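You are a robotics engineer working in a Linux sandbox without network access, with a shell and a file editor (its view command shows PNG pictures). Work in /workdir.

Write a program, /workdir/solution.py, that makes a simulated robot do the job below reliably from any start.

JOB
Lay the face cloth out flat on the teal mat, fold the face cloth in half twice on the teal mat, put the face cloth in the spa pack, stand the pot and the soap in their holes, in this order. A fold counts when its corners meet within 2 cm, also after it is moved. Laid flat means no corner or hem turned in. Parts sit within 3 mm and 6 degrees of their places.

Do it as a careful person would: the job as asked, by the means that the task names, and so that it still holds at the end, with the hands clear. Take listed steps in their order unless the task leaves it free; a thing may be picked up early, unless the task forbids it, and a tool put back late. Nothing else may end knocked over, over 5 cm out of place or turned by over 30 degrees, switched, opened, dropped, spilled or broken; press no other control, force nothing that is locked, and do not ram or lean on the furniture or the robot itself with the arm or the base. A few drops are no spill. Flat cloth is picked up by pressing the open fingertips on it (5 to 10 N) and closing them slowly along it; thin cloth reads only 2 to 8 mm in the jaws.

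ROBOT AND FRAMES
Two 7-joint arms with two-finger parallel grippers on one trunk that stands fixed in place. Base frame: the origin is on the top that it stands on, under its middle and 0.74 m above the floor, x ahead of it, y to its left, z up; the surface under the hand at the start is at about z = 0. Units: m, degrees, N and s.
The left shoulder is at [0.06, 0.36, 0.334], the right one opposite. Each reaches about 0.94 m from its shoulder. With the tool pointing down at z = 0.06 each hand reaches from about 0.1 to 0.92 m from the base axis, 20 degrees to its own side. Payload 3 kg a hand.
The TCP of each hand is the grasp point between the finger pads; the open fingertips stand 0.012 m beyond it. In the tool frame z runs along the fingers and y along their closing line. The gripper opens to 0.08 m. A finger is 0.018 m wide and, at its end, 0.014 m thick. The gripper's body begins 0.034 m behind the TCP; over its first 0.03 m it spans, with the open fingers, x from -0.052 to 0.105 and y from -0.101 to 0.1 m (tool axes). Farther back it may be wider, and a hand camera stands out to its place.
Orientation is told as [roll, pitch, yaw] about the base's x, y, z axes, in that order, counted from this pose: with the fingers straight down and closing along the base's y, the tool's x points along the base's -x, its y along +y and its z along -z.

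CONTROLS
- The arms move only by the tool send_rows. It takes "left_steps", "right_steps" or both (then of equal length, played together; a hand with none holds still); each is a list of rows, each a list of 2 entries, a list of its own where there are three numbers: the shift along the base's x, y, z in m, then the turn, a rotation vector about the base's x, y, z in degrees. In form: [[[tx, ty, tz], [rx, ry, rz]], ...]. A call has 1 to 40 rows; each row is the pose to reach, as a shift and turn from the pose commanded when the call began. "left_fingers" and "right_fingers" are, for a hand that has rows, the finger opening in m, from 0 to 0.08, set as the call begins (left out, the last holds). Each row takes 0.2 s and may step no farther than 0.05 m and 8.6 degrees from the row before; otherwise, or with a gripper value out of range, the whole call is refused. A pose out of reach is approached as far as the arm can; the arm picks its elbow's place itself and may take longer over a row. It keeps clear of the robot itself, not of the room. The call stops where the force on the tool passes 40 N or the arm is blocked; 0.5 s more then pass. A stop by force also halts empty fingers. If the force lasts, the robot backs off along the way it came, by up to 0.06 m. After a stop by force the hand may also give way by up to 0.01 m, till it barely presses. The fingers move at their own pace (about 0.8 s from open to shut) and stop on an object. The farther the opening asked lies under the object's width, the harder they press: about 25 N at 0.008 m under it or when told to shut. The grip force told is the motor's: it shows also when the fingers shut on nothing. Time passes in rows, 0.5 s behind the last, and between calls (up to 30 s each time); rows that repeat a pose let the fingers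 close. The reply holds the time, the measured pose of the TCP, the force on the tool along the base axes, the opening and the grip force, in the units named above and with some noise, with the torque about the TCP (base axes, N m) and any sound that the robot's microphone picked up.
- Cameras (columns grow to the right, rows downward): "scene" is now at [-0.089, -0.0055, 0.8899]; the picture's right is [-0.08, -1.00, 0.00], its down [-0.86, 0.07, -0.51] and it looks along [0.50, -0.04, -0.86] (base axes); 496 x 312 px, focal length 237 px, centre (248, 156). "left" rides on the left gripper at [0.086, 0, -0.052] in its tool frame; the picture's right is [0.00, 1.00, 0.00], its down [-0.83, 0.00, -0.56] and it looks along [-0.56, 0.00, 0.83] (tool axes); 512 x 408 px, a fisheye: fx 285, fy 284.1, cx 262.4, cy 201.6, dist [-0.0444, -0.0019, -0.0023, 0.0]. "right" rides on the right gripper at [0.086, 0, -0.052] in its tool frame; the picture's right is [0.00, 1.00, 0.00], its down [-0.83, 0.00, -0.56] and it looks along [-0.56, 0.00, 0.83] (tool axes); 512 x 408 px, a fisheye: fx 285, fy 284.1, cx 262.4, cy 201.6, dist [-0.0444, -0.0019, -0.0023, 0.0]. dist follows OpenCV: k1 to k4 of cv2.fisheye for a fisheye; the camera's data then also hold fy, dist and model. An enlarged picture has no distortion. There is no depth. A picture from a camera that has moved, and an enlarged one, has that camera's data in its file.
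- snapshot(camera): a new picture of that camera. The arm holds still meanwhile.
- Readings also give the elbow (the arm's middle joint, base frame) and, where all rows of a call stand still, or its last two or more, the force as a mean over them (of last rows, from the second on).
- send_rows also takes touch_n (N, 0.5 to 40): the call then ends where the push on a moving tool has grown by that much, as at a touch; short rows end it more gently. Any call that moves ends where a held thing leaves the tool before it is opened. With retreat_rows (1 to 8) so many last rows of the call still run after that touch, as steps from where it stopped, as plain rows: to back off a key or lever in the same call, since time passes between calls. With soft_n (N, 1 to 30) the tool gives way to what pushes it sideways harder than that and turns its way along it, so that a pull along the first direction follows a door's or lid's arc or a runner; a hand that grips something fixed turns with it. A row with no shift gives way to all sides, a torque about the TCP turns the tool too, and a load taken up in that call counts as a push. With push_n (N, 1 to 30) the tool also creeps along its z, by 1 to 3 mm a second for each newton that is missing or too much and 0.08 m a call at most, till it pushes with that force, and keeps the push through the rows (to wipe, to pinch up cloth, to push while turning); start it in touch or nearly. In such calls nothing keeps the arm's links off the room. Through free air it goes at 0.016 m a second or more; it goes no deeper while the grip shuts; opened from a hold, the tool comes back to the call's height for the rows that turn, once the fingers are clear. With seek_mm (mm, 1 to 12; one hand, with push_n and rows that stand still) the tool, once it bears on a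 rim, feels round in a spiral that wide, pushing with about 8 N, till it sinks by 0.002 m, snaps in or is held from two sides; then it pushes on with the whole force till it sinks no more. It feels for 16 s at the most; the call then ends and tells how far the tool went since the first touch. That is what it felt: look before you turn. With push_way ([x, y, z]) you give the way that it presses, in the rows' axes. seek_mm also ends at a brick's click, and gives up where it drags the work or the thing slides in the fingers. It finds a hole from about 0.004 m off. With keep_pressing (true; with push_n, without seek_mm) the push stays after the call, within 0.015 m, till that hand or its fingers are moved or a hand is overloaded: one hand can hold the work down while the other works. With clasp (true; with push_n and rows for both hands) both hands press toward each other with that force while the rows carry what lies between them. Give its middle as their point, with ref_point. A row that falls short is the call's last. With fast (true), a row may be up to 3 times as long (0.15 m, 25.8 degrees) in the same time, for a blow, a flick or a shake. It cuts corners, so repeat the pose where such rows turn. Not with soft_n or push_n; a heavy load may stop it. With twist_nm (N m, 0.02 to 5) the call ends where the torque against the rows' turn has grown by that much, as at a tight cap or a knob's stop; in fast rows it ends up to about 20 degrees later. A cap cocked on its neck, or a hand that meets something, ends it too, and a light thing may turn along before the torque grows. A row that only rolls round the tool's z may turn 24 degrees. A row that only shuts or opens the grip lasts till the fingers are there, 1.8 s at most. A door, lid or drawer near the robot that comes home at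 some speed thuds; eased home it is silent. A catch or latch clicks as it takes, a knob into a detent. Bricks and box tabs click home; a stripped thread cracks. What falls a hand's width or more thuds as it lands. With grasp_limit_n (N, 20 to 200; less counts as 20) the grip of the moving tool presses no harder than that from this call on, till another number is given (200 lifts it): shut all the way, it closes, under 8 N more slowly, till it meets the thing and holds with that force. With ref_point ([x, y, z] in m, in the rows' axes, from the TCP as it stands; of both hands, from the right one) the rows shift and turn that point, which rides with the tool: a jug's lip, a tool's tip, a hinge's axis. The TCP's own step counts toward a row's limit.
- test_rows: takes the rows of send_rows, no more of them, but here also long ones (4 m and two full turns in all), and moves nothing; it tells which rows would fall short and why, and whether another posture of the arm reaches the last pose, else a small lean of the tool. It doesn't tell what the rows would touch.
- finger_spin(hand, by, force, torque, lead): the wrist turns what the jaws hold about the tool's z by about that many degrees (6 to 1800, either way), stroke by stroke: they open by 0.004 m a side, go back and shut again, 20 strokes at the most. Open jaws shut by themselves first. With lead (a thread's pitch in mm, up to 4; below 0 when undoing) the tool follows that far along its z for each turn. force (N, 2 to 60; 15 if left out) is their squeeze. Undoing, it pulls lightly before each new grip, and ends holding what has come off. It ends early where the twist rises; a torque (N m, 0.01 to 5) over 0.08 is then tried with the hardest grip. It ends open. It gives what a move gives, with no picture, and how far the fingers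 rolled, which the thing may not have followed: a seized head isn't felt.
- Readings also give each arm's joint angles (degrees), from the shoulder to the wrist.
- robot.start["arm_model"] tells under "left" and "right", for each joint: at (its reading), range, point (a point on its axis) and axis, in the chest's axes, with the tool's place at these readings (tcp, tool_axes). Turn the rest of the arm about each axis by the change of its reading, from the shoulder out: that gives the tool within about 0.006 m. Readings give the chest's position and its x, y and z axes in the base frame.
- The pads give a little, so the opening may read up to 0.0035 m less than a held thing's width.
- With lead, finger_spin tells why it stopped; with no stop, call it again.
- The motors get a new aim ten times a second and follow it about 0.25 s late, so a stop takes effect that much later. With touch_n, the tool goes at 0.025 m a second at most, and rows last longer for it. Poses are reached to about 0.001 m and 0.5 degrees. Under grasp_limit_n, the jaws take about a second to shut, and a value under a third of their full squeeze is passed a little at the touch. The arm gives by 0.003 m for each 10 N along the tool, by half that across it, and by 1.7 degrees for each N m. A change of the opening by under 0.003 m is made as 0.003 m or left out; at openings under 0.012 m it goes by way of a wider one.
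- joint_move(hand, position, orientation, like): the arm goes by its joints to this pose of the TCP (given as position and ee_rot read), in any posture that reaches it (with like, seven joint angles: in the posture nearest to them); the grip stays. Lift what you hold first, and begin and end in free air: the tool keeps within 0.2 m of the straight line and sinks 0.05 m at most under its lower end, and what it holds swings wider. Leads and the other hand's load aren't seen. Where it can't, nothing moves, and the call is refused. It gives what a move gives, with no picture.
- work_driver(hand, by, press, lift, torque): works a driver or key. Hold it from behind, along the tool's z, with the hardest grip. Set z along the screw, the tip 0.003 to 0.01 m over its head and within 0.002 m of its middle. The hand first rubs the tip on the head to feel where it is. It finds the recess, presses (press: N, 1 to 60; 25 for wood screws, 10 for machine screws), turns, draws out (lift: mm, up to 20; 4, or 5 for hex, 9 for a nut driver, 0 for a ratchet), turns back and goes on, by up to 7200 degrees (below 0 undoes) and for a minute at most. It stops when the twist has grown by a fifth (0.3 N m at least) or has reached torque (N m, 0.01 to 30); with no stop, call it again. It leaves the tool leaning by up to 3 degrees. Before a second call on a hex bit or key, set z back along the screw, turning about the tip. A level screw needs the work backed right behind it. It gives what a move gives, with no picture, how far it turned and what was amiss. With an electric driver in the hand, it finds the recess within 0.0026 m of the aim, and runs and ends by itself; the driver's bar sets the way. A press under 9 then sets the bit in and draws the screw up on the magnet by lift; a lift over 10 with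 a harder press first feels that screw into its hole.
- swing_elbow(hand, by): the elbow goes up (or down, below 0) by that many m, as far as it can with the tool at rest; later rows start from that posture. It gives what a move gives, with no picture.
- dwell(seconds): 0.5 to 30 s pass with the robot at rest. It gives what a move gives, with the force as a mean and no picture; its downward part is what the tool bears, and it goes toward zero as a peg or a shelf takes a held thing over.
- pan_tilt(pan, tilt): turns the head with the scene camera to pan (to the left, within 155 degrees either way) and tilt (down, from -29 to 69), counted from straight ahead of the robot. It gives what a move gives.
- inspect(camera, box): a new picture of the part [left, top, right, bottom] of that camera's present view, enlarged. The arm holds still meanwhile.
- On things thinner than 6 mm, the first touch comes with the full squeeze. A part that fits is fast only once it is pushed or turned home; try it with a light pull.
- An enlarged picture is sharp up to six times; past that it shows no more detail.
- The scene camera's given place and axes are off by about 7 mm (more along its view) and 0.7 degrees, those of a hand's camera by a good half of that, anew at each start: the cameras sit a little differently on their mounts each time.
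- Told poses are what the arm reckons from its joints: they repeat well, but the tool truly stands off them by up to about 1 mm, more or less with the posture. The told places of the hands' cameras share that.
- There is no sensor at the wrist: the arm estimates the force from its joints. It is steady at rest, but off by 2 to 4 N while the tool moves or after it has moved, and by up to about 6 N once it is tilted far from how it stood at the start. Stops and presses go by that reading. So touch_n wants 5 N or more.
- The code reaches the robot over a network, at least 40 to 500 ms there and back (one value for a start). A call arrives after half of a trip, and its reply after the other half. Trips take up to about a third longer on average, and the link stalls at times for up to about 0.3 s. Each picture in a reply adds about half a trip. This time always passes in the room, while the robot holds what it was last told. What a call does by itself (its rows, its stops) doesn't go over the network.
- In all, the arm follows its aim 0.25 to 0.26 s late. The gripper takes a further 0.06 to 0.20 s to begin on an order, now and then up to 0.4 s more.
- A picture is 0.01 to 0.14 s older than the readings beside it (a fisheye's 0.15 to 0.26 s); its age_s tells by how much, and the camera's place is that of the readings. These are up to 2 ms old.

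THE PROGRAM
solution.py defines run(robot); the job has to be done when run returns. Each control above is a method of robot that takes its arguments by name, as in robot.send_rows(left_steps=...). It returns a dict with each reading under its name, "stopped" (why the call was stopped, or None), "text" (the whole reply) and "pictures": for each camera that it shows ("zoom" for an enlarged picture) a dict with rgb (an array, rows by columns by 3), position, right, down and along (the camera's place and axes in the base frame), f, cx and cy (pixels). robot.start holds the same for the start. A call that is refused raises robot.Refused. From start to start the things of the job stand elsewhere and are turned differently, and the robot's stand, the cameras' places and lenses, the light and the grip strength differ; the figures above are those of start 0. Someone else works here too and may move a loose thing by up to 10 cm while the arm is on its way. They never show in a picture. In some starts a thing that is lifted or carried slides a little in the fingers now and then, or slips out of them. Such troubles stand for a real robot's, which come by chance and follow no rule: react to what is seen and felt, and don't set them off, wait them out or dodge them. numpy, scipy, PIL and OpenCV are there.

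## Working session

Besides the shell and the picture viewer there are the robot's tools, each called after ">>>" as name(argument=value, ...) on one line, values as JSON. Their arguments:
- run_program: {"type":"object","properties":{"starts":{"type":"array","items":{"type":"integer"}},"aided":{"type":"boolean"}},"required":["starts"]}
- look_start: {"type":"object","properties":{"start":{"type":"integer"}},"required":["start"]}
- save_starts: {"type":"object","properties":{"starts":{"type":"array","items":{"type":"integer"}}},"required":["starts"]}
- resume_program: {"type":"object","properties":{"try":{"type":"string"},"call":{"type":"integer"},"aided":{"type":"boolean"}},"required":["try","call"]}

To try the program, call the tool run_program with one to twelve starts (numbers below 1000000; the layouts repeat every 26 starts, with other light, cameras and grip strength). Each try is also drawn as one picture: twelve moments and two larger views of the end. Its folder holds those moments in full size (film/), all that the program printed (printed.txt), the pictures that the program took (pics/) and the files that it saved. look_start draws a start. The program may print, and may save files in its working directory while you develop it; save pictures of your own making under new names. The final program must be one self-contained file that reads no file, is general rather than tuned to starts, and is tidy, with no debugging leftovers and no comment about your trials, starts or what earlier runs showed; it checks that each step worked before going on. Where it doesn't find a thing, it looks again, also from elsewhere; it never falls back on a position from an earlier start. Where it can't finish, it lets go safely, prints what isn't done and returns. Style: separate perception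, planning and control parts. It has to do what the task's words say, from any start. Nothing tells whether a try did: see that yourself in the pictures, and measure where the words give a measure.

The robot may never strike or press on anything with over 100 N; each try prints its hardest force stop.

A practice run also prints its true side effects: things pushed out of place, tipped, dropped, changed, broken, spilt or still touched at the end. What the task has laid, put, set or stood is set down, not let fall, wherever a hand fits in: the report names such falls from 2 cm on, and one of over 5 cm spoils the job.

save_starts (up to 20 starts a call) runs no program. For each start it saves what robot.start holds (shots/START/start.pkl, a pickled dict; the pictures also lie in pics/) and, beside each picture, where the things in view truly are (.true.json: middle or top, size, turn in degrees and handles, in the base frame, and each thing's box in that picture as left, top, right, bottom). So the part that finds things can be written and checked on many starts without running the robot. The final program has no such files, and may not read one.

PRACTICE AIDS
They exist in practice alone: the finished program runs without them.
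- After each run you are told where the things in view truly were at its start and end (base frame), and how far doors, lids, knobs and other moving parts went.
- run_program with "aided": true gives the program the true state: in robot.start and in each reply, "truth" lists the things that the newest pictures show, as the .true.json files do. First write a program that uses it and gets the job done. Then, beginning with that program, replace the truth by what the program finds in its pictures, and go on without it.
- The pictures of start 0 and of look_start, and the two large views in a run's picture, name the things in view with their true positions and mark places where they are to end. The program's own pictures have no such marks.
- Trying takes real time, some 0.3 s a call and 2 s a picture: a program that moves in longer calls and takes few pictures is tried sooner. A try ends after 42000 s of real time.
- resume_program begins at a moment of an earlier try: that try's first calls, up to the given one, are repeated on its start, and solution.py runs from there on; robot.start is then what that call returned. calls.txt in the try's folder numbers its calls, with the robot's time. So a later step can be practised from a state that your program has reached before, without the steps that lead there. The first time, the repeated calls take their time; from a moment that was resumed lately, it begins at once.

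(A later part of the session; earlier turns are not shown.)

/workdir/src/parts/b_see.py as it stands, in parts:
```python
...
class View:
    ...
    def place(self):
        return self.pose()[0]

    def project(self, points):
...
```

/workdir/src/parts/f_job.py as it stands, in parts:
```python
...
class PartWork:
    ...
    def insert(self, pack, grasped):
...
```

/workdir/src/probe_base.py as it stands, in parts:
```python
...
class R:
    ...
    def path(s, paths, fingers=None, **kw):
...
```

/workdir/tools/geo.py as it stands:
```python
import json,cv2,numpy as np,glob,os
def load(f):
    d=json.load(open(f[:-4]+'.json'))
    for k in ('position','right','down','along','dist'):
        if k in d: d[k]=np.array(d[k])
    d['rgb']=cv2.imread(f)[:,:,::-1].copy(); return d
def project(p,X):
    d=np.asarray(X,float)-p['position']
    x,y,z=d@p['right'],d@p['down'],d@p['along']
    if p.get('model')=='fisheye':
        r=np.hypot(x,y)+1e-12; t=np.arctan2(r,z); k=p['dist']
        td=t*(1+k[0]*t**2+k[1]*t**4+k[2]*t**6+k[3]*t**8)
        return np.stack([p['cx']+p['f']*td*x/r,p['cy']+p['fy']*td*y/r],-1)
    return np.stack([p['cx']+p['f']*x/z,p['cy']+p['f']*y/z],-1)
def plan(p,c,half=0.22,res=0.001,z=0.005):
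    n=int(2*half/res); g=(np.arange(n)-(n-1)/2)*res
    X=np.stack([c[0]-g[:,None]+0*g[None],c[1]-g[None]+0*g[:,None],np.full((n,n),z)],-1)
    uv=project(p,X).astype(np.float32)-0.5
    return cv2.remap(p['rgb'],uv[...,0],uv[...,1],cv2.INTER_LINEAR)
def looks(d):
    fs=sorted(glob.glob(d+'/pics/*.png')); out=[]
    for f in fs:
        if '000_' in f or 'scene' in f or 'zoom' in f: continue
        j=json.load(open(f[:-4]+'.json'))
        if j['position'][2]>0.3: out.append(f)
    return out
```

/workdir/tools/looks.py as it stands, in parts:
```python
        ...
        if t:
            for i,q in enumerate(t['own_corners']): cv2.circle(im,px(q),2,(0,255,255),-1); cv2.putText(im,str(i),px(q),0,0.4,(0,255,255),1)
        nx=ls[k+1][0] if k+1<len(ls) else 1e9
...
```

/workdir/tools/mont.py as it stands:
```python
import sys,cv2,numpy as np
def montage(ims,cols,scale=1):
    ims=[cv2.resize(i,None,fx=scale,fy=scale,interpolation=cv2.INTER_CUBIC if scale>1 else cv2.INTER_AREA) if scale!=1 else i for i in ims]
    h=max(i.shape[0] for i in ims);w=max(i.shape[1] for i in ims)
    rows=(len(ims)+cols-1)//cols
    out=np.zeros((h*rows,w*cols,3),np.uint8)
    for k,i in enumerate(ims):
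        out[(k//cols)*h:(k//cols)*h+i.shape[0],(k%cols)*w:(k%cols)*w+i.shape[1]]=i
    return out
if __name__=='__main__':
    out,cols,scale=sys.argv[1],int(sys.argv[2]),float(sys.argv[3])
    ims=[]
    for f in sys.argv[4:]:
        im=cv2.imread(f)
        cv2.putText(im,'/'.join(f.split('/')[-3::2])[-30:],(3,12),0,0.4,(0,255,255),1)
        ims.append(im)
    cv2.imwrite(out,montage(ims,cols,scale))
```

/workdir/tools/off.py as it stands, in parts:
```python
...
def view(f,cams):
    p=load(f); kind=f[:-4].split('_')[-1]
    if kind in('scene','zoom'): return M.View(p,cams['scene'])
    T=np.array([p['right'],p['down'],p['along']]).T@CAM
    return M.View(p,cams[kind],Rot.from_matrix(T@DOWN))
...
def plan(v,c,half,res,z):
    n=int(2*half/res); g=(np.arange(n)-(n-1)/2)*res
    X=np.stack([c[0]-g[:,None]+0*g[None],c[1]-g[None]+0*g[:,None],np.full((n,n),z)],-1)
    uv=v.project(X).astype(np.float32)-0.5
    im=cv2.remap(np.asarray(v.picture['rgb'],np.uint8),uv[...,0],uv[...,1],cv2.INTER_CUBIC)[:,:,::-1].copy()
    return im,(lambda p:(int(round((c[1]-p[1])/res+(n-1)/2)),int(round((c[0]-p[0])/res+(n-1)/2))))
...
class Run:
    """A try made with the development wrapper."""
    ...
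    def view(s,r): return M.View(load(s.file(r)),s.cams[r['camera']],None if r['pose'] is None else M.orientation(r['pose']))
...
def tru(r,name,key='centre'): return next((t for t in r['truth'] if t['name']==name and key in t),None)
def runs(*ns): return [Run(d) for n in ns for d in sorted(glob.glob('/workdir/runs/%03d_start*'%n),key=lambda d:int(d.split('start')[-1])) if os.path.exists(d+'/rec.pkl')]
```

View /workdir/view/m.png

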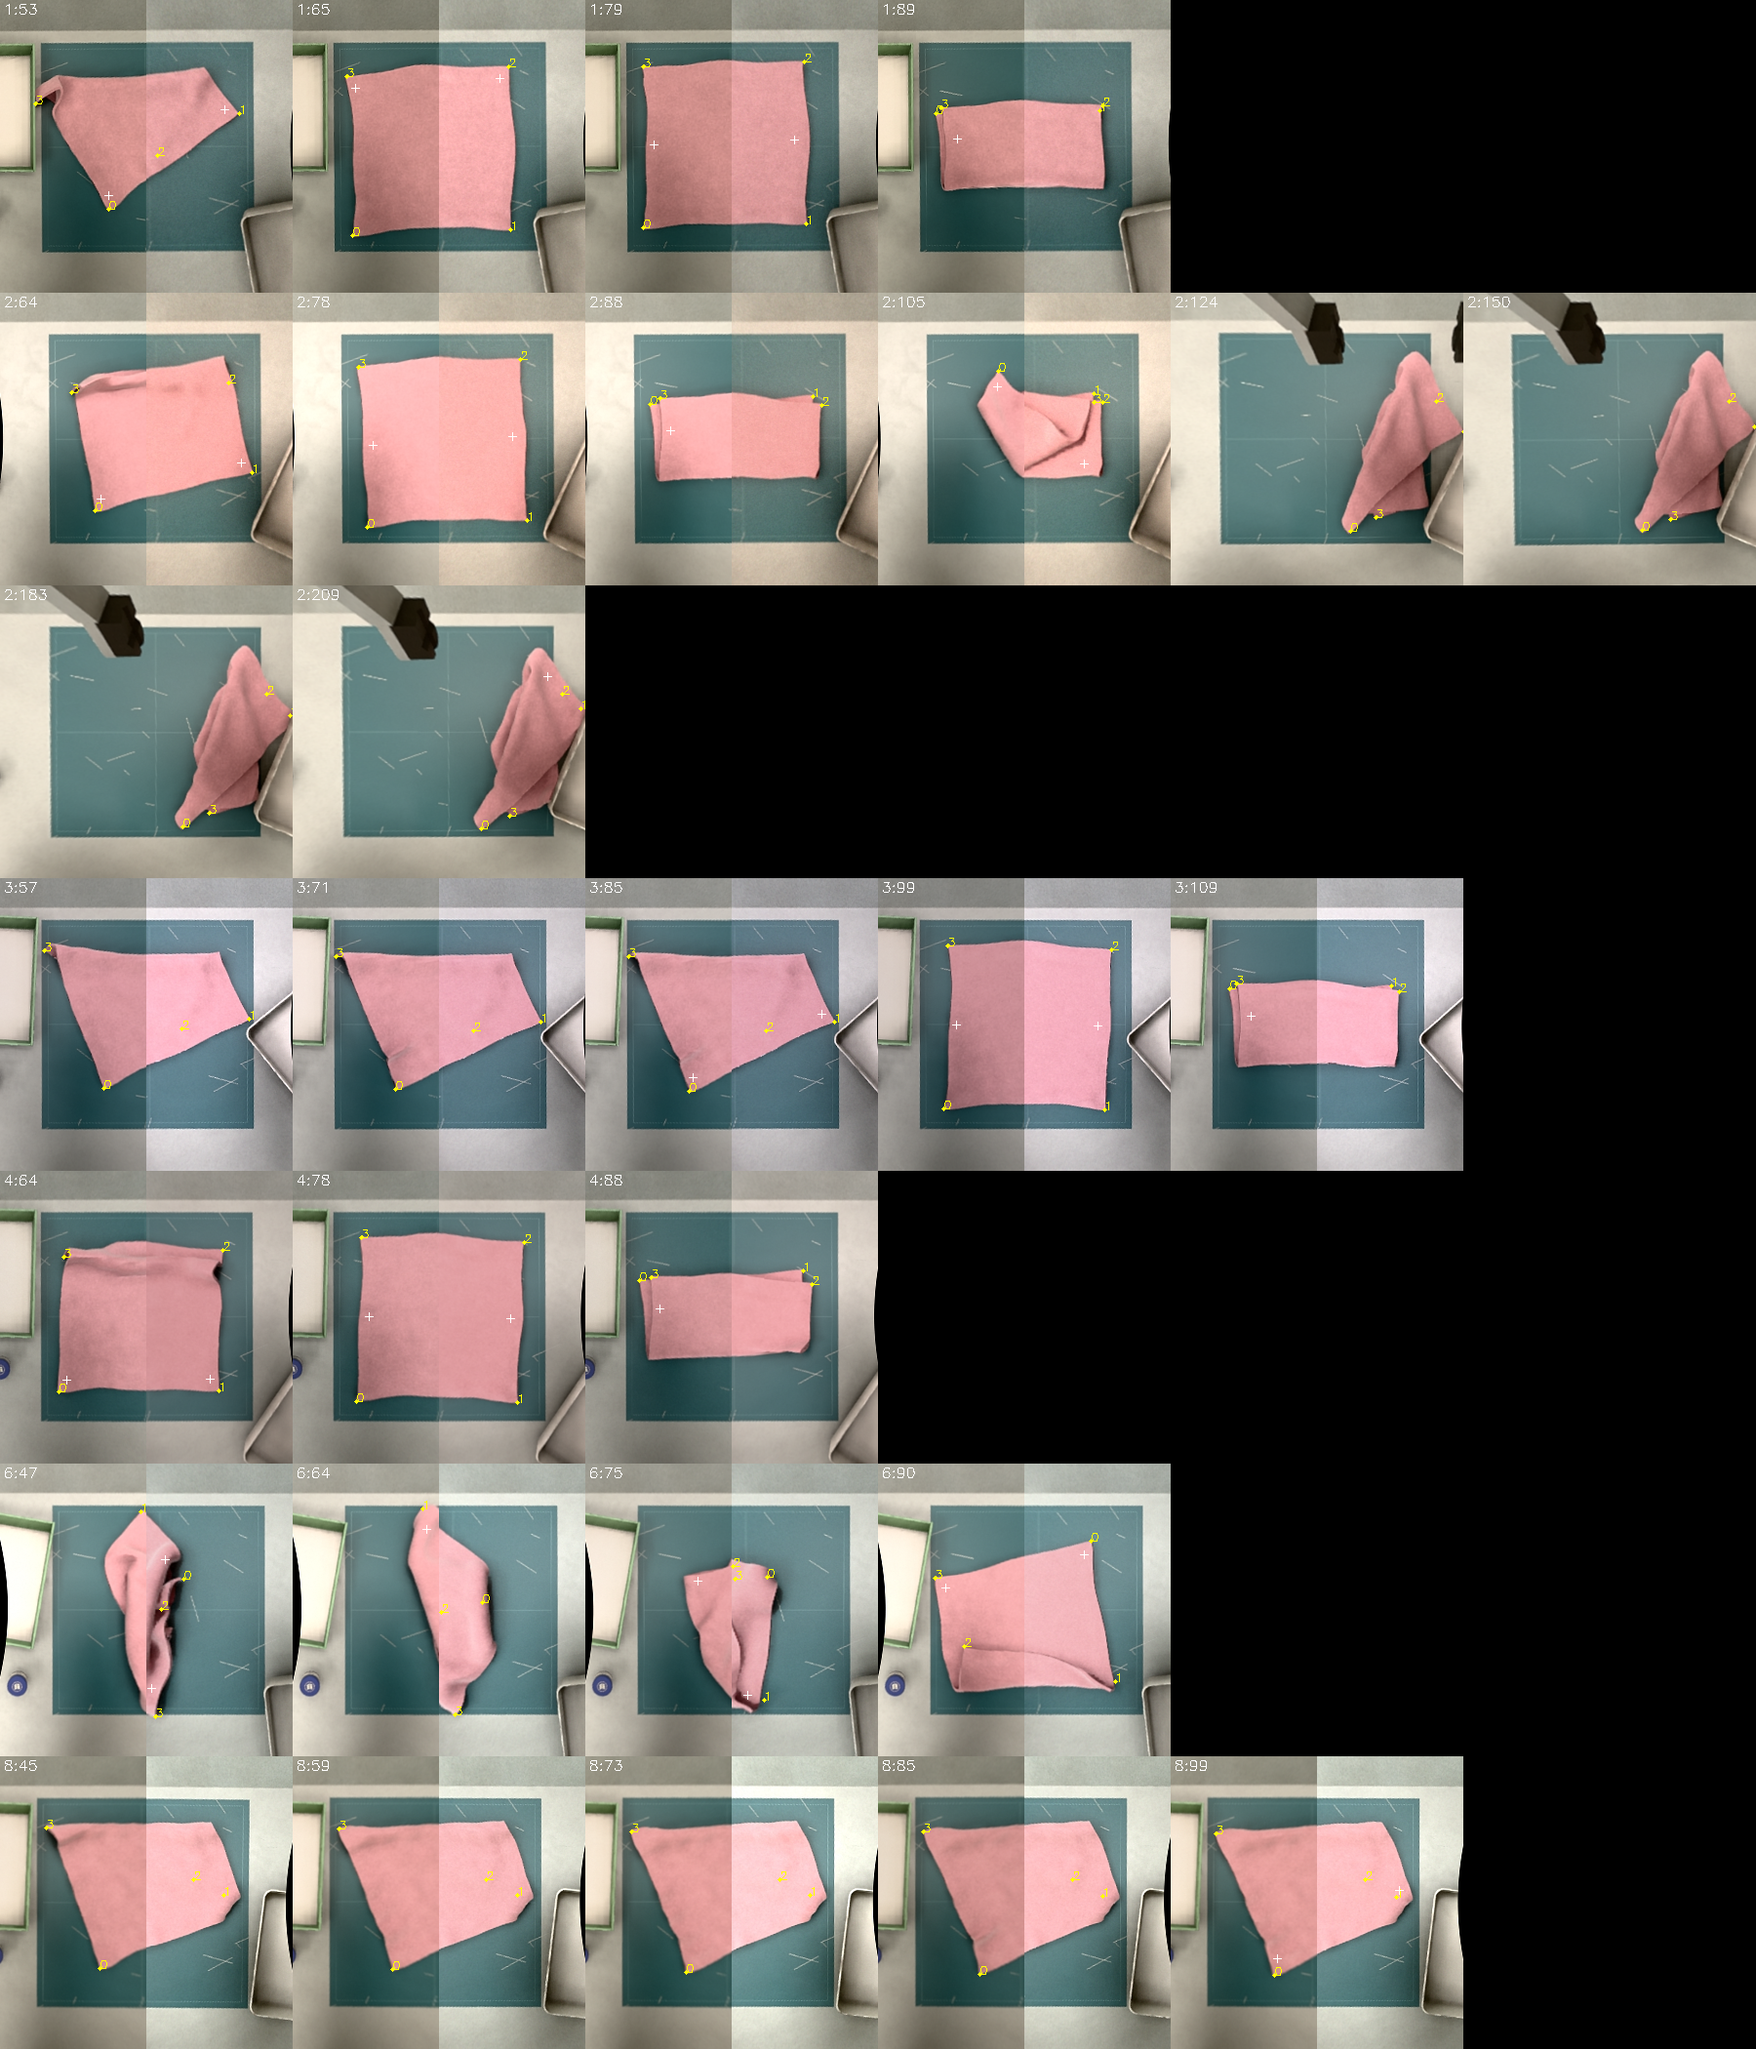

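```bash
cd /workdir; for s in 0 1 2 3 4 5 6 7 8 9 10 12; do echo "== $s"; awk '/>> pick/{f=1} f{print}' runs/021_start$s/log.txt | grep -E "held|felt|went since|RES|SETBACK" | cut -c13-150 | sed 's/   TXT send_rows the left tool//; s/tilt /t/; s/foot /f/' | head -22; done
```

```text
== 0
felt False 27.0
held [-1.   0.1] tcp [403.0, 186.2, 27.0, -95.3] TRUE [403, 186] 102.0 t0 f0.0
held [-0.5  0.2] tcp [638.9, 344.4, 73.6, -95.5] TRUE [639, 344] 101.0 t0 f0.046
felt True 35.3
felt True 52.3
RES seated pot True TRUE [640, 344] 101.0 t0 f0.008 [1.5 0.5]
felt False 27.6
held [ 1.7 -0.1] tcp [374.9, 302.7, 27.2, -75.9] TRUE [375, 302] 14.0 t0 f0.0
held [1.9 0.3] tcp [553.1, 349.9, 72.8, -5.2] TRUE [554, 350] 85.0 t0 f0.046
felt True 48.6
 went since the first touch: [-0.0049, -0.0028, -0.0018]
felt True 34.4
felt True 47.2
RES seated soap True TRUE [548, 349] 85.0 t0 f0.008 [0.9 0.2]
== 1
felt False 27.7
held [-0.1  1. ] tcp [375.1, 288.1, 27.7, -89.3] TRUE [376, 287] 88.0 t0 f0.0
held [0.  1.3] tcp [618.7, 448.2, 73.3, -89.8] TRUE [619, 447] 87.0 t1 f0.045
felt True 35.7
felt True 52.1
RES seated pot True TRUE [619, 447] 87.0 t0 f0.008 [-1.3 -0.4]
felt False 27.1
held [0.4 1.3] tcp [385.2, 361.6, 27.2, 26.9] TRUE [387, 363] 117.0 t0 f0.0
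held [1.1 1.3] tcp [530.5, 448.6, 73.9, 0.0] TRUE [532, 449] 90.0 t1 f0.046
felt True 48.2
 went since the first touch: [0.0006, -0.0015, -0.0117]
   TXT send_rows stopped in row 3 (left hand): it sank and bears again, or is held from two sides; the commanded pose is now the measured 
felt False 34.3
felt True 47.1
RES seated soap True TRUE [532, 446] 90.0 t0 f0.008 [-1.3 -2. ]
== 2
felt False 27.9
held [0.5 0.3] tcp [418.9, 244.0, 27.9, -80.7] TRUE [420, 243] 102.0 t0 f0.0
held [0.2 0.3] tcp [516.0, 342.1, 73.9, -80.4] TRUE [517, 341] 102.0 t0 f0.046
felt True 36.0
felt True 52.2
RES seated pot True TRUE [516, 340] 105.0 t0 f0.008 [ 0.9 -0.3]
SETBACK a pose is out of reach
SETBACK a pose is out of reach
SETBACK a pose is out of reach
SETBACK a pose is out of reach
== 3
felt False 28.0
held [0.4 1.3] tcp [400.7, 279.3, 27.8, -92.5] TRUE [401, 279] 80.0 t0 f0.0
held [0.6 1.2] tcp [636.2, 442.9, 73.7, -92.7] TRUE [637, 443] 80.0 t0 f0.046
felt True 35.7
felt True 52.2
RES seated pot True TRUE [636, 444] 80.0 t0 f0.008 [ 0.5 -0. ]
felt False 27.0
held [1.7 1.1] tcp [368.7, 351.8, 27.0, 24.0] TRUE [369, 352] 114.0 t0 f0.0
held [1.6 1.2] tcp [549.0, 448.0, 74.1, -2.8] TRUE [549, 449] 87.0 t0 f0.047
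felt True 35.5
felt True 47.3
RES seated soap True TRUE [549, 447] 87.0 t0 f0.008 [-1.  -0.6]
== 4
felt False 27.5
held [-0.6  2. ] tcp [411.3, 260.9, 27.1, -91.8] TRUE [411, 258] 103.0 t0 f0.0
held [-1.3  1.8] tcp [632.6, 444.9, 73.7, -91.4] TRUE [632, 443] 103.0 t0 f0.046
felt True 35.2
felt True 52.4
RES seated pot True TRUE [630, 443] 104.0 t0 f0.008 [-2.4 -0.6]
felt False 27.1
held [-0.4  2. ] tcp [376.8, 376.3, 27.3, 2.5] TRUE [379, 376] -88.0 t0 f0.0
held [-0.5  2.2] tcp [541.6, 447.7, 73.9, -1.0] TRUE [543, 448] -91.0 t0 f0.047
felt True 35.2
felt True 47.3
RES seated soap True TRUE [543, 446] -92.0 t0 f0.008 [-0.9 -1.2]
== 5
felt False 27.6
held [-1.1 -1. ] tcp [386.3, 279.4, 27.6, -99.0] TRUE [386, 277] 87.0 t0 f0.0
held [-1.3 -1.1] tcp [503.1, 282.8, 73.8, -99.0] TRUE [503, 281] 87.0 t0 f0.046
felt True 35.3
felt True 52.2
RES seated pot True TRUE [506, 280] 87.0 t0 f0.008 [ 0.1 -1.5]
SETBACK the soap has moved
SETBACK a pose is out of reach
SETBACK a pose is out of reach
SETBACK a pose is out of reach
== 6
felt False 26.6
held [-0.4  0.6] tcp [371.7, 248.3, 26.8, -99.7] TRUE [372, 248] 93.0 t0 f0.0
held [0.1 1. ] tcp [633.9, 437.7, 73.5, -100.1] TRUE [634, 437] 93.0 t0 f0.047
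felt False 34.7
felt True 52.3
RES seated pot True TRUE [633, 438] 93.0 t0 f0.008 [0.1 0.8]
felt False 26.8
held [-0.2  1.1] tcp [330.3, 356.0, 26.9, -36.3] TRUE [330, 356] 54.0 t0 f0.0
held [3.1 0.9] tcp [547.8, 452.9, 73.8, -9.8] TRUE [547, 453] 80.0 t1 f0.046
felt True 45.9
 went since the first touch: [0.0014, -0.0001, -0.0059]
   TXT send_rows stopped in row 3 (left hand): it sank and bears again, or is held from two sides; the commanded pose is now the measured 
felt False 34.8
felt True 47.1
RES seated soap True TRUE [546, 453] 80.0 t0 f0.008 [-0.9 -0.7]
== 7
felt False 28.2
held [-0.1  0. ] tcp [414.2, 274.9, 28.2, -89.1] TRUE [415, 275] 92.0 t0 f0.0
held [ 0.6 -0.1] tcp [627.5, 441.3, 72.9, -88.7] TRUE [628, 441] 92.0 t0 f0.045
felt True 36.0
felt True 52.3
RES seated pot True TRUE [628, 441] 91.0 t0 f0.008 [-0.2 -0.2]
felt False 27.2
held [-0.5  0. ] tcp [360.3, 354.3, 27.2, 19.9] TRUE [361, 355] 111.0 t0 f0.0
held [-1.3 -0.1] tcp [541.8, 438.9, 73.5, 1.3] TRUE [542, 440] 92.0 t0 f0.046
felt True 35.2
felt True 47.0
RES seated soap True TRUE [542, 440] 92.0 t0 f0.008 [ 0.3 -1.8]
== 8
felt False 27.0
held [-0.3  2.6] tcp [408.7, 267.7, 27.0, -52.3] TRUE [410, 266] 95.0 t0 f0.0
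held [1.2 2.6] tcp [622.0, 447.6, 74.3, -92.3] TRUE [622, 445] 55.0 t0 f0.047
felt True 35.0
felt True 52.1
RES seated pot True TRUE [620, 446] 55.0 t0 f0.008 [-0.4  0.2]
felt False 26.9
held [-1.   2.7] tcp [386.4, 367.6, 26.9, -54.0] TRUE [388, 366] -144.0 t0 f0.0
held [-1.9  2.5] tcp [535.1, 449.5, 73.7, -2.6] TRUE [537, 449] -93.0 t0 f0.047
felt True 48.1
 went since the first touch: [-0.0015, 0.0004, -0.0054]
   TXT send_rows stopped in row 3 (left hand): it sank and bears again, or is held from two sides; the commanded pose is now the measured 
felt True 41.1
felt True 55.2
RES seated soap False TRUE [537, 449] -92.0 t10 f0.008 [-0.4 -3.4]
SETBACK the soap does not sit in its hole
felt False 47.1
held [-8.7  2.5] tcp [535.6, 452.1, 47.1, -2.5] TRUE [537, 452] -92.0 t10 f0.008
held None tcp [530.4, 453.2, 73.3, -3.1] TRUE [532, 453] -93.0 t9 f0.034
felt True 58.1
 went since the first touch: [0.0022, 0.0003, -0.0057]
   TXT send_rows stopped in row 3 (left hand): it sank and bears again, or is held from two sides; the commanded pose is now the measured 
== 9
felt False 28.2
held [-0.8  1.7] tcp [405.8, 261.4, 28.2, -86.8] TRUE [406, 259] 93.0 t0 f0.0
held [0.  1.5] tcp [622.1, 448.2, 73.4, -87.1] TRUE [622, 445] 93.0 t0 f0.045
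felt True 36.1
felt True 52.6
RES seated pot True TRUE [622, 446] 93.0 t0 f0.008 [ 0.1 -0.9]
felt False 27.4
held [-0.2  1.2] tcp [328.5, 390.5, 27.3, 41.5] TRUE [331, 393] -48.0 t0 f0.0
held [-0.6  0.7] tcp [534.6, 441.0, 73.3, 3.0] TRUE [537, 441] -87.0 t0 f0.045
felt True 49.2
 went since the first touch: [-0.0018, 0.0008, -0.0073]
   TXT send_rows stopped in row 3 (left hand): it sank and bears again, or is held from two sides; the commanded pose is now the measured 
felt True 41.4
felt True 55.4
RES seated soap False TRUE [537, 441] -87.0 t9 f0.008 [-1.3 -1.3]
SETBACK the soap does not sit in its hole
felt True 47.5
SETBACK the fingers do not fit round the soap
felt True 47.7
SETBACK the fingers do not fit round the soap
== 10
SETBACK the pot has moved
felt False 28.0
held [-1.5  1.2] tcp [407.8, 331.5, 28.0, -44.2] TRUE [407, 332] 81.0 t0 f0.0
held [1.2 0.9] tcp [621.3, 443.0, 72.9, -94.5] TRUE [621, 443] 30.0 t0 f0.045
felt True 48.9
 went since the first touch: [-0.0008, 0.0008, -0.0127]
   TXT send_rows stopped in row 3 (left hand): it sank and bears again, or is held from two sides; the commanded pose is now the measured 
felt True 35.9
felt True 52.2
RES seated pot True TRUE [622, 446] 30.0 t0 f0.008 [ 0.6 -1.3]
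SETBACK stopped in row 15 (left hand): the arm was blocked (arm near the robot's body); the commanded pose is now the measured one
felt False 27.8
held [2.7 0.2] tcp [356.8, 357.9, 27.4, -111.8] TRUE [357, 359] -22.0 t0 f0.0
held [-0.5  0.7] tcp [536.1, 450.0, 73.6, -4.8] TRUE [535, 450] 85.0 t0 f0.046
felt True 48.1
 went since the first touch: [-0.0022, 0.0008, -0.0052]
   TXT send_rows stopped in row 3 (left hand): it sank and bears again, or is held from two sides; the commanded pose is now the measured 
felt True 42.2
felt True 55.7
RES seated soap False TRUE [538, 451] 85.0 t10 f0.008 [-0.4 -1.7]
SETBACK the soap does not sit in its hole
felt True 47.1
== 12
SETBACK the pot has moved
felt False 27.9
held [-2.6  0.9] tcp [439.6, 246.9, 28.0, -26.2] TRUE [439, 246] 121.0 t0 f0.0
held [-1.   0.8] tcp [625.6, 445.9, 72.9, -86.4] TRUE [626, 445] 60.0 t1 f0.045
felt True 35.5
felt True 52.1
RES seated pot True TRUE [626, 447] 61.0 t0 f0.008 [ 1.3 -0.8]
felt False 27.8
held [-0.7  0.8] tcp [330.6, 362.7, 27.8, -22.9] TRUE [330, 362] 67.0 t0 f0.0
held [-1.1  0.6] tcp [539.8, 441.8, 73.2, 3.6] TRUE [538, 440] 94.0 t0 f0.045
felt True 36.0
felt True 47.5
RES seated soap True TRUE [539, 440] 94.0 t0 f0.008 [ 0.5 -0.2]
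```

```bash
cd /workdir; cat > /tmp/z.py <<'E'
import sys; sys.path.insert(0,'/workdir/tools')
from off import *
for R in runs(21):
    out=[]
    for a,b in zip(R.rec,R.rec[1:]):
        if b['control']=='inspect' and a['control']=='snapshot' and a['camera']==b['camera']=='left':
            va,vb=R.view(a),R.view(b); t=tru(a,'face cloth'); c=np.array(t['centre'][:2])
            A=plan(va,c,0.09,0.0005,0.02)[0].astype(np.float32); B=plan(vb,c,0.09,0.0005,0.02)[0].astype(np.float32)
            f=lambda im: cv2.GaussianBlur(np.log(im[...,2]+8)-np.log(im[...,1]+8),(0,0),2)
            W=np.eye(2,3,dtype=np.float32)
            try: cv2.findTransformECC(f(A),f(B),W,cv2.MOTION_TRANSLATION)
            except Exception: pass
            out.append('%s(%.2f)'%(np.round(W[:,2]*0.5,1),va.picture['age_s']))
    print(R.start,*out)
print(vb.picture.keys(),{k:v for k,v in vb.picture.items() if k!='rgb'})
E
python3 /tmp/z.py
```

```text
0
1 [-1.9 -1.2](0.23) [-1.9 -0.7](0.22) [-0.6 -0.1](0.21)
2 [ 0.1 -0.7](0.24)
3 [-0.9 -0.8](0.24) [-1.  -0.5](0.23) [-0.5 -0.1](0.23)
4 [-0.7 -0.6](0.19) [-0.3 -0.1](0.21) [-0.4  0.3](0.21)
5 [-2.  0.](0.18) [-1.  -0.5](0.18) [-0.  -0.5](0.17)
6
7 [-0. -0.](0.22) [-2.3 -0.3](0.22) [-1.7  0.1](0.22)
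8
9 [-0.8 -0.6](0.23) [-1.  -0.9](0.23) [-1.5 -0.4](0.22)
10 [-2.1 -3.3](0.21) [-1.4 -0.3](0.22) [0.  0.5](0.22)
12 [-0.6 -0.7](0.20) [-0.3 -0.4](0.20) [-0.8 -0.3](0.20)
dict_keys(['position', 'right', 'down', 'along', 'f', 'cx', 'cy', 'age_s', 'rgb']) {'position': array([0.6038, 0.3043, 0.3331]), 'right': array([-6.810e-02,  9.977e-01, -1.000e-04]), 'down': array([0.9848, 0.0672, 0.1603]), 'along': array([ 0.16  ,  0.0109, -0.9871]), 'f': 716.1, 'cx': 290.6, 'cy': 433.8, 'age_s': 0.195}
```

```bash
cd /workdir; cat > /tmp/z.py <<'E'
import sys; sys.path.insert(0,'/workdir/tools')
from off import *
ims=[]
for s in (0,5,9,12):
    R=Run('021_start%d'%s); r=[r for r in R.rec if r['camera']=='scene'][1]; v=R.view(r); im=np.asarray(v.picture['rgb'],np.uint8)[:,:,::-1].copy(); im=cv2.resize(im,None,fx=1.6,fy=1.6)
    for p in ((0.36,0.70,0),(0.36,0.70,0.29),(0.06,0.36,0),(0.27,0.33,0)):
        cv2.circle(im,tuple(int(a*1.6) for a in v.project(np.array(p))),4,(0,0,255),-1)
    ims.append(im)
cv2.imwrite('view/m.png',np.vstack([np.hstack(ims[:2]),np.hstack(ims[2:])]))
E
python3 /tmp/z.py; cat tools/dry.py
```

```text
"""Dry run of solution.py against a fake robot with a crude renderer (catches python errors and refused rows)."""
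import sys,os,pickle,json,runpy,numpy as np,cv2
from scipy.spatial.transform import Rotation as Rot
st=sys.argv[1]; FAIL=float(os.environ.get('FAIL',0)); rng=np.random.default_rng(int(os.environ.get('SEED',0)))
U=lambda a:np.array([np.cos(np.radians(a)),np.sin(np.radians(a))])
CAM=np.array([[0,1,0],[-0.829,0,-0.559],[-0.559,0,0.829]]); DOWN=np.diag([-1.,1,-1]); H=('left','right')
def loc(P,c,yaw): d=P-c; return d@U(yaw),d@U(yaw+90)
def box(P,c,yaw,sx,sy): a,b=loc(P,c,yaw); return (abs(a)<sx/2)&(abs(b)<sy/2)
class Fake:
    class Refused(Exception): pass
    def __init__(s):
        s.start=pickle.load(open('/workdir/shots/%d/start.pkl'%(int(st)%26),'rb'))
        T=json.load(open('/workdir/shots/%d/pics/000_scene.true.json'%(int(st)%26)))['things']
        g=lambda n,k='centre':next(([np.array(t[k][:2]),t.get('yaw',0),0.0] for t in T if t['name']==n and k in t),None)
        s.mat=g('teal mat','top'); s.tray=g('face cloth tray') or [g('face cloth')[0],90,0]; s.pack=g('spa pack'); s.pot=g('night cream pot'); s.soap=g('boxed soap')
        s.cloth=['tray']; s.held={}; s.s=dict(s.start,stopped=None,text='',pictures={}); s.n=0; s.rays={}; s.w={}
    def shape(s):
        k=s.cloth[0]
        if k=='tray': return s.tray[0],s.tray[1],0.17,0.195,0.02
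        return (s.cloth[1],s.cloth[2])+{'curl':(.23,.3,.005),'flat':(.298,.3,.005),'strip':(.148,.305,.008),'square':(.155,.16,.02)}[k]
    def render(s,p):
        h,w=p['rgb'].shape[:2]; key=(w,p['f'])
        if key not in s.rays:
            u,v=np.meshgrid(np.arange(w)+.5-p['cx'],np.arange(h)+.5-p['cy']); x,y=u/p['f'],v/p.get('fy',p['f'])
            if p.get('model')=='fisheye':
                td=np.hypot(x,y)+1e-9; t=td.copy()
                for _ in range(8): t=td/(1+sum(k*t**(2*i+2) for i,k in enumerate(p['dist'])))
                s.rays[key]=np.stack([np.sin(t)*x/td,np.sin(t)*y/td,np.cos(t)],-1)
            else: s.rays[key]=np.stack([x,y,np.ones_like(x)],-1)
        D=s.rays[key]@np.array([p['right'],p['down'],p['along']]); o=np.array(p['position']); S=(D[...,:2]/np.maximum(-D[...,2:],1e-3)).astype(np.float32)
        im=np.full((h,w,3),150.); P=lambda z:o[:2]+S*(o[2]-z)
        im[box(P(0),s.mat[0],0,.39,.39)]=(40,95,100); L=[]
        pc,py=s.pack[:2]; hp=pc+U(py)*.1033-U(py+90)*.0516; hs=pc+U(py)*.1033+U(py+90)*.036
        holes=lambda Q:(np.linalg.norm(Q-hp,axis=-1)<.0195)|box(Q,hs,py,.037,.089)
        L+=[(.004,lambda Q:box(Q,pc,py,.286,.212),(215,210,200)),(.002,lambda Q:box(Q,*s.tray[:2],.19,.21),(150,148,145))]
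        for z in(.008,.012,.017,.022): L.append((z,lambda Q:box(Q,pc+U(py)*.103,py,.074,.2)&~holes(Q),(30,75,80)))
        for z in(0,.007,.014,.021,.028,.035): L.append((z,lambda Q:box(Q,pc,py,.286,.212)&~box(Q,pc,py,.276,.202),(70,105,55)))
        L.append((.039,lambda Q:box(Q,*s.tray[:2],.19,.21)&~box(Q,*s.tray[:2],.182,.202),(225,222,220)))
        if 'cloth' not in s.held.values() or s.cloth[0]=='tray': c=s.shape(); L.append((c[4],lambda Q:box(Q,*c[:4]),(200,130,140)))
        for dz in(0,.008,.016,.023,.027,.032): L.append((s.pot[2]+dz,lambda Q:np.linalg.norm(Q-s.pot[0],axis=-1)<.0175,(50,50,110) if dz>.02 else (220,220,220)))
        for dz in(0,.004,.009,.013,.018,.022,.027): L.append((s.soap[2]+dz,lambda Q:box(Q,*s.soap[:2],.033,.085),(200,165,60)))
        for z,f,col in sorted(L,key=lambda l:l[0]): im[f(P(z))]=col
        return cv2.GaussianBlur(im,(0,0),0.6).astype(np.uint8)
    def snapshot(s,camera):
        s.n+=1; p=dict(s.start['pictures'][camera])
        if camera in H:
            T=Rot.from_euler('xyz',s.s[camera+'_ee_rot'],degrees=True).as_matrix()@DOWN; A=CAM@T.T
            p.update(position=np.array(s.s[camera+'_position'])+T@[.086,0,-.052],right=A[0],down=A[1],along=A[2])
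        p['rgb']=s.render(p)
        if os.environ.get('SAVE'): cv2.imwrite('%03d.png'%s.n,p['rgb'][...,::-1])
        return dict(s.s,pictures={camera:p},stopped=None)
    def inspect(s,camera,box):
        assert all(isinstance(b,int) for b in box) and box[0]<box[2] and box[1]<box[3]
        r=s.snapshot(camera); return dict(r,pictures={'zoom':r['pictures'][camera]})
    def test_rows(s,**k): json.dumps(k); s.n+=1; return dict(stopped=None,text='left hand would fall short' if rng.random()<FAIL else 'every row is in reach',pictures={})
    def send_rows(s,**k):
        s.n+=1; s.s=dict(s.s,stopped=None); L=set(); json.dumps(k); rel=[]
        for h in H:
            if h+'_steps' not in k: assert h+'_fingers' not in k; continue
            R=k[h+'_steps']; assert 1<=len(R)<=40; L.add(len(R)); p,q=np.zeros(3),Rot.identity(); p0=np.array(s.s[h+'_position'])
            f=k.get(h+'_fingers')
            if f is not None:
                assert 0<=f<=0.08; s.s[h+'_width']=f; s.s[h+'_grip_force']=20 if f==0 else 0
                if f>0 and h in s.held: rel.append((h,s.held.pop(h),p0))
                if f==0 and h in s.held: s.s[h+'_width']=s.w[h]
                elif f==0 and p0[2]<0.045 and rng.random()>FAIL:
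                    n=next((n for n in('pot','soap') if np.linalg.norm(getattr(s,n)[0]-p0[:2])<.01),'cloth'); s.held[h]=n
                    s.s[h+'_width']={'pot':.0336,'soap':.0326}.get(n) or {'strip':.009,'square':.016}.get(s.cloth[0],.004); s.w=dict(getattr(s,'w',{}),**{h:s.s[h+'_width']}); s.at=p0
            for a,b in R:
                b=Rot.from_rotvec(b,degrees=True); assert np.linalg.norm(a-p)<=0.05 and np.degrees((b*q.inv()).magnitude())<=8.6,(a,p); p,q=np.array(a),b
            p1=p+p0
            if 'touch_n' in k and h not in s.held:
                for n,ht in(('pot',.032),('soap',.027)):
                    t=getattr(s,n)
                    if s.s[h+'_width']<.01 and np.linalg.norm(t[0]-p1[:2])<.01 and p1[2]<t[2]+ht+.012: p1[2]=t[2]+ht+.012; s.s['stopped']='touch'
            if abs(p0[2]-.028)<.002 and abs(p1[2]-.028)<.002 and len(R)>2 and h not in s.held and f is None and np.linalg.norm(p)>.005: s.tray[0]=s.tray[0]+np.array(R[-2][0][:2])-R[0][0][:2]
            assert p1[2]>0.008,p1
            s.s[h+'_position']=list(p1); e=(q*Rot.from_euler('xyz',s.s[h+'_ee_rot'],degrees=True)).as_euler('xyz',degrees=True); s.s[h+'_ee_rot']=list(e)
            if s.held.get(h) in('pot','soap'):
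                setattr(s,s.held[h],[p1[:2],e[2]+90,max(p1[2]-.0275,0)])
                if rng.random()<FAIL/2: getattr(s,s.held.pop(h))[2]=0; s.s[h+'_width']=0; s.s['stopped']='the held thing left the tool'
            elif h in s.held and rng.random()<FAIL/8: s.held.pop(h); s.s[h+'_width']=0; s.s['stopped']='the held thing left the tool'; s.cloth=['curl',s.mat[0],20]
        for h,n,p0 in rel[:1]:
            if n!='cloth': getattr(s,n)[2]=.008 if box(p0[:2],*s.pack[:2],.28,.21) else 0; continue
            c=s.cloth; site=np.array([.5,s.mat[0][1]+.005])
            if np.linalg.norm(p0-s.at)<.01: continue
            if len(rel)==2: s.cloth=['curl',site,0] if c[0]=='tray' else ['strip',site+[.015,0],0] if c[0]=='flat' and p0[2]<.03 else ['flat',site,2]
            elif c[0]=='strip' and p0[2]<.048: s.cloth=['square',c[1]-[0,.075],0]
            elif c[0]=='square' and p0[1]>s.mat[0][1]+.19: s.cloth=['square',s.pack[0]-U(s.pack[1])*.038,s.pack[1]-90]
            else: s.cloth=['curl',site,35]
        assert len(L)==1; s.s['t']+=0.2*L.pop()+0.7
        return s.s
    def __getattr__(s,n):
        assert n in('pan_tilt','dwell','swing_elbow','joint_move'),n
        return lambda **k: s.s
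os.makedirs('/tmp/dry_start'+st,exist_ok=True); os.chdir('/tmp/dry_start'+st)
f=Fake(); runpy.run_path('/workdir/solution.py')['run'](f); print('dry ok',f.n,round(f.s['t']),file=sys.stderr)
```

View /workdir/view/m.png

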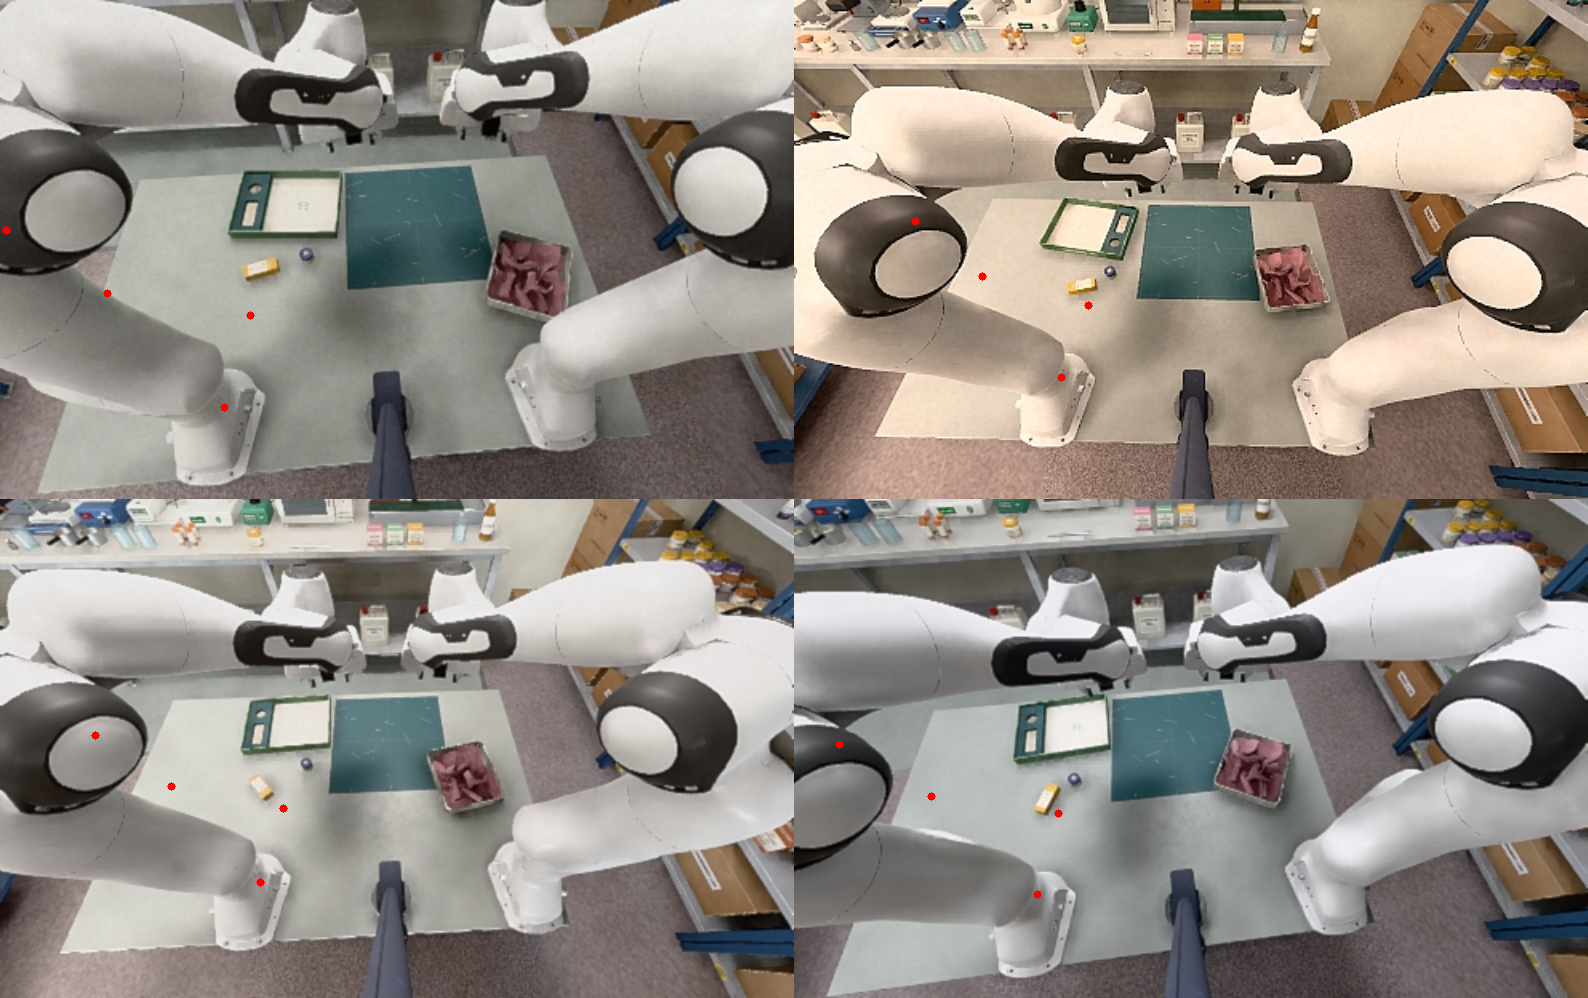

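```bash
cd /workdir; cat > /tmp/z.py <<'E'
import sys; sys.path.insert(0,'/workdir/tools')
from off import *
from scipy.ndimage import gaussian_filter
rows=[]
for R in runs(21):
    z=[r for r in R.rec if r['control']=='inspect']
    if len(z)<5: continue
    row=[]
    for k,(i,zt) in zip((0,1,2,4),((0,0.010),(1,0.010),(0,0.02),(0,0.025))):
        r=z[k]; t=tru(r,'face cloth'); c=np.array(t['own_corners']); v=R.view(r)
        cen=(c[[0,3]] if k==0 else c[[1,2]] if k==1 else c).mean(0)[:2]+[-0.015,-0.015 if k==0 else 0.015]
        im,px=plan(v,cen,0.044,0.0004,zt); L=np.log(im.astype(np.float32).mean(-1)+8)
        g=np.hypot(gaussian_filter(L,1.5,order=(0,1)),gaussian_filter(L,1.5,order=(1,0)))
        G=cv2.cvtColor(np.clip(g/0.02*255,0,255).astype(np.uint8),cv2.COLOR_GRAY2BGR)
        for j,q in enumerate(c):
            s=(zt-v.place[2])/(q[2]-v.place[2]); p=v.place[:2]+(q[:2]-v.place[:2])*s
            cv2.circle(G,px(p),2,(0,0,255),-1); cv2.putText(G,str(j),px(p),0,0.45,(0,255,255),1)
        cv2.putText(im,str(R.start),(3,14),0,0.5,(255,255,255),1); row+=[im,G]
    rows.append(np.hstack(row))
cv2.imwrite('view/m.png',np.vstack(rows))
E
python3 /tmp/z.py
```

```text
(no output)
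```

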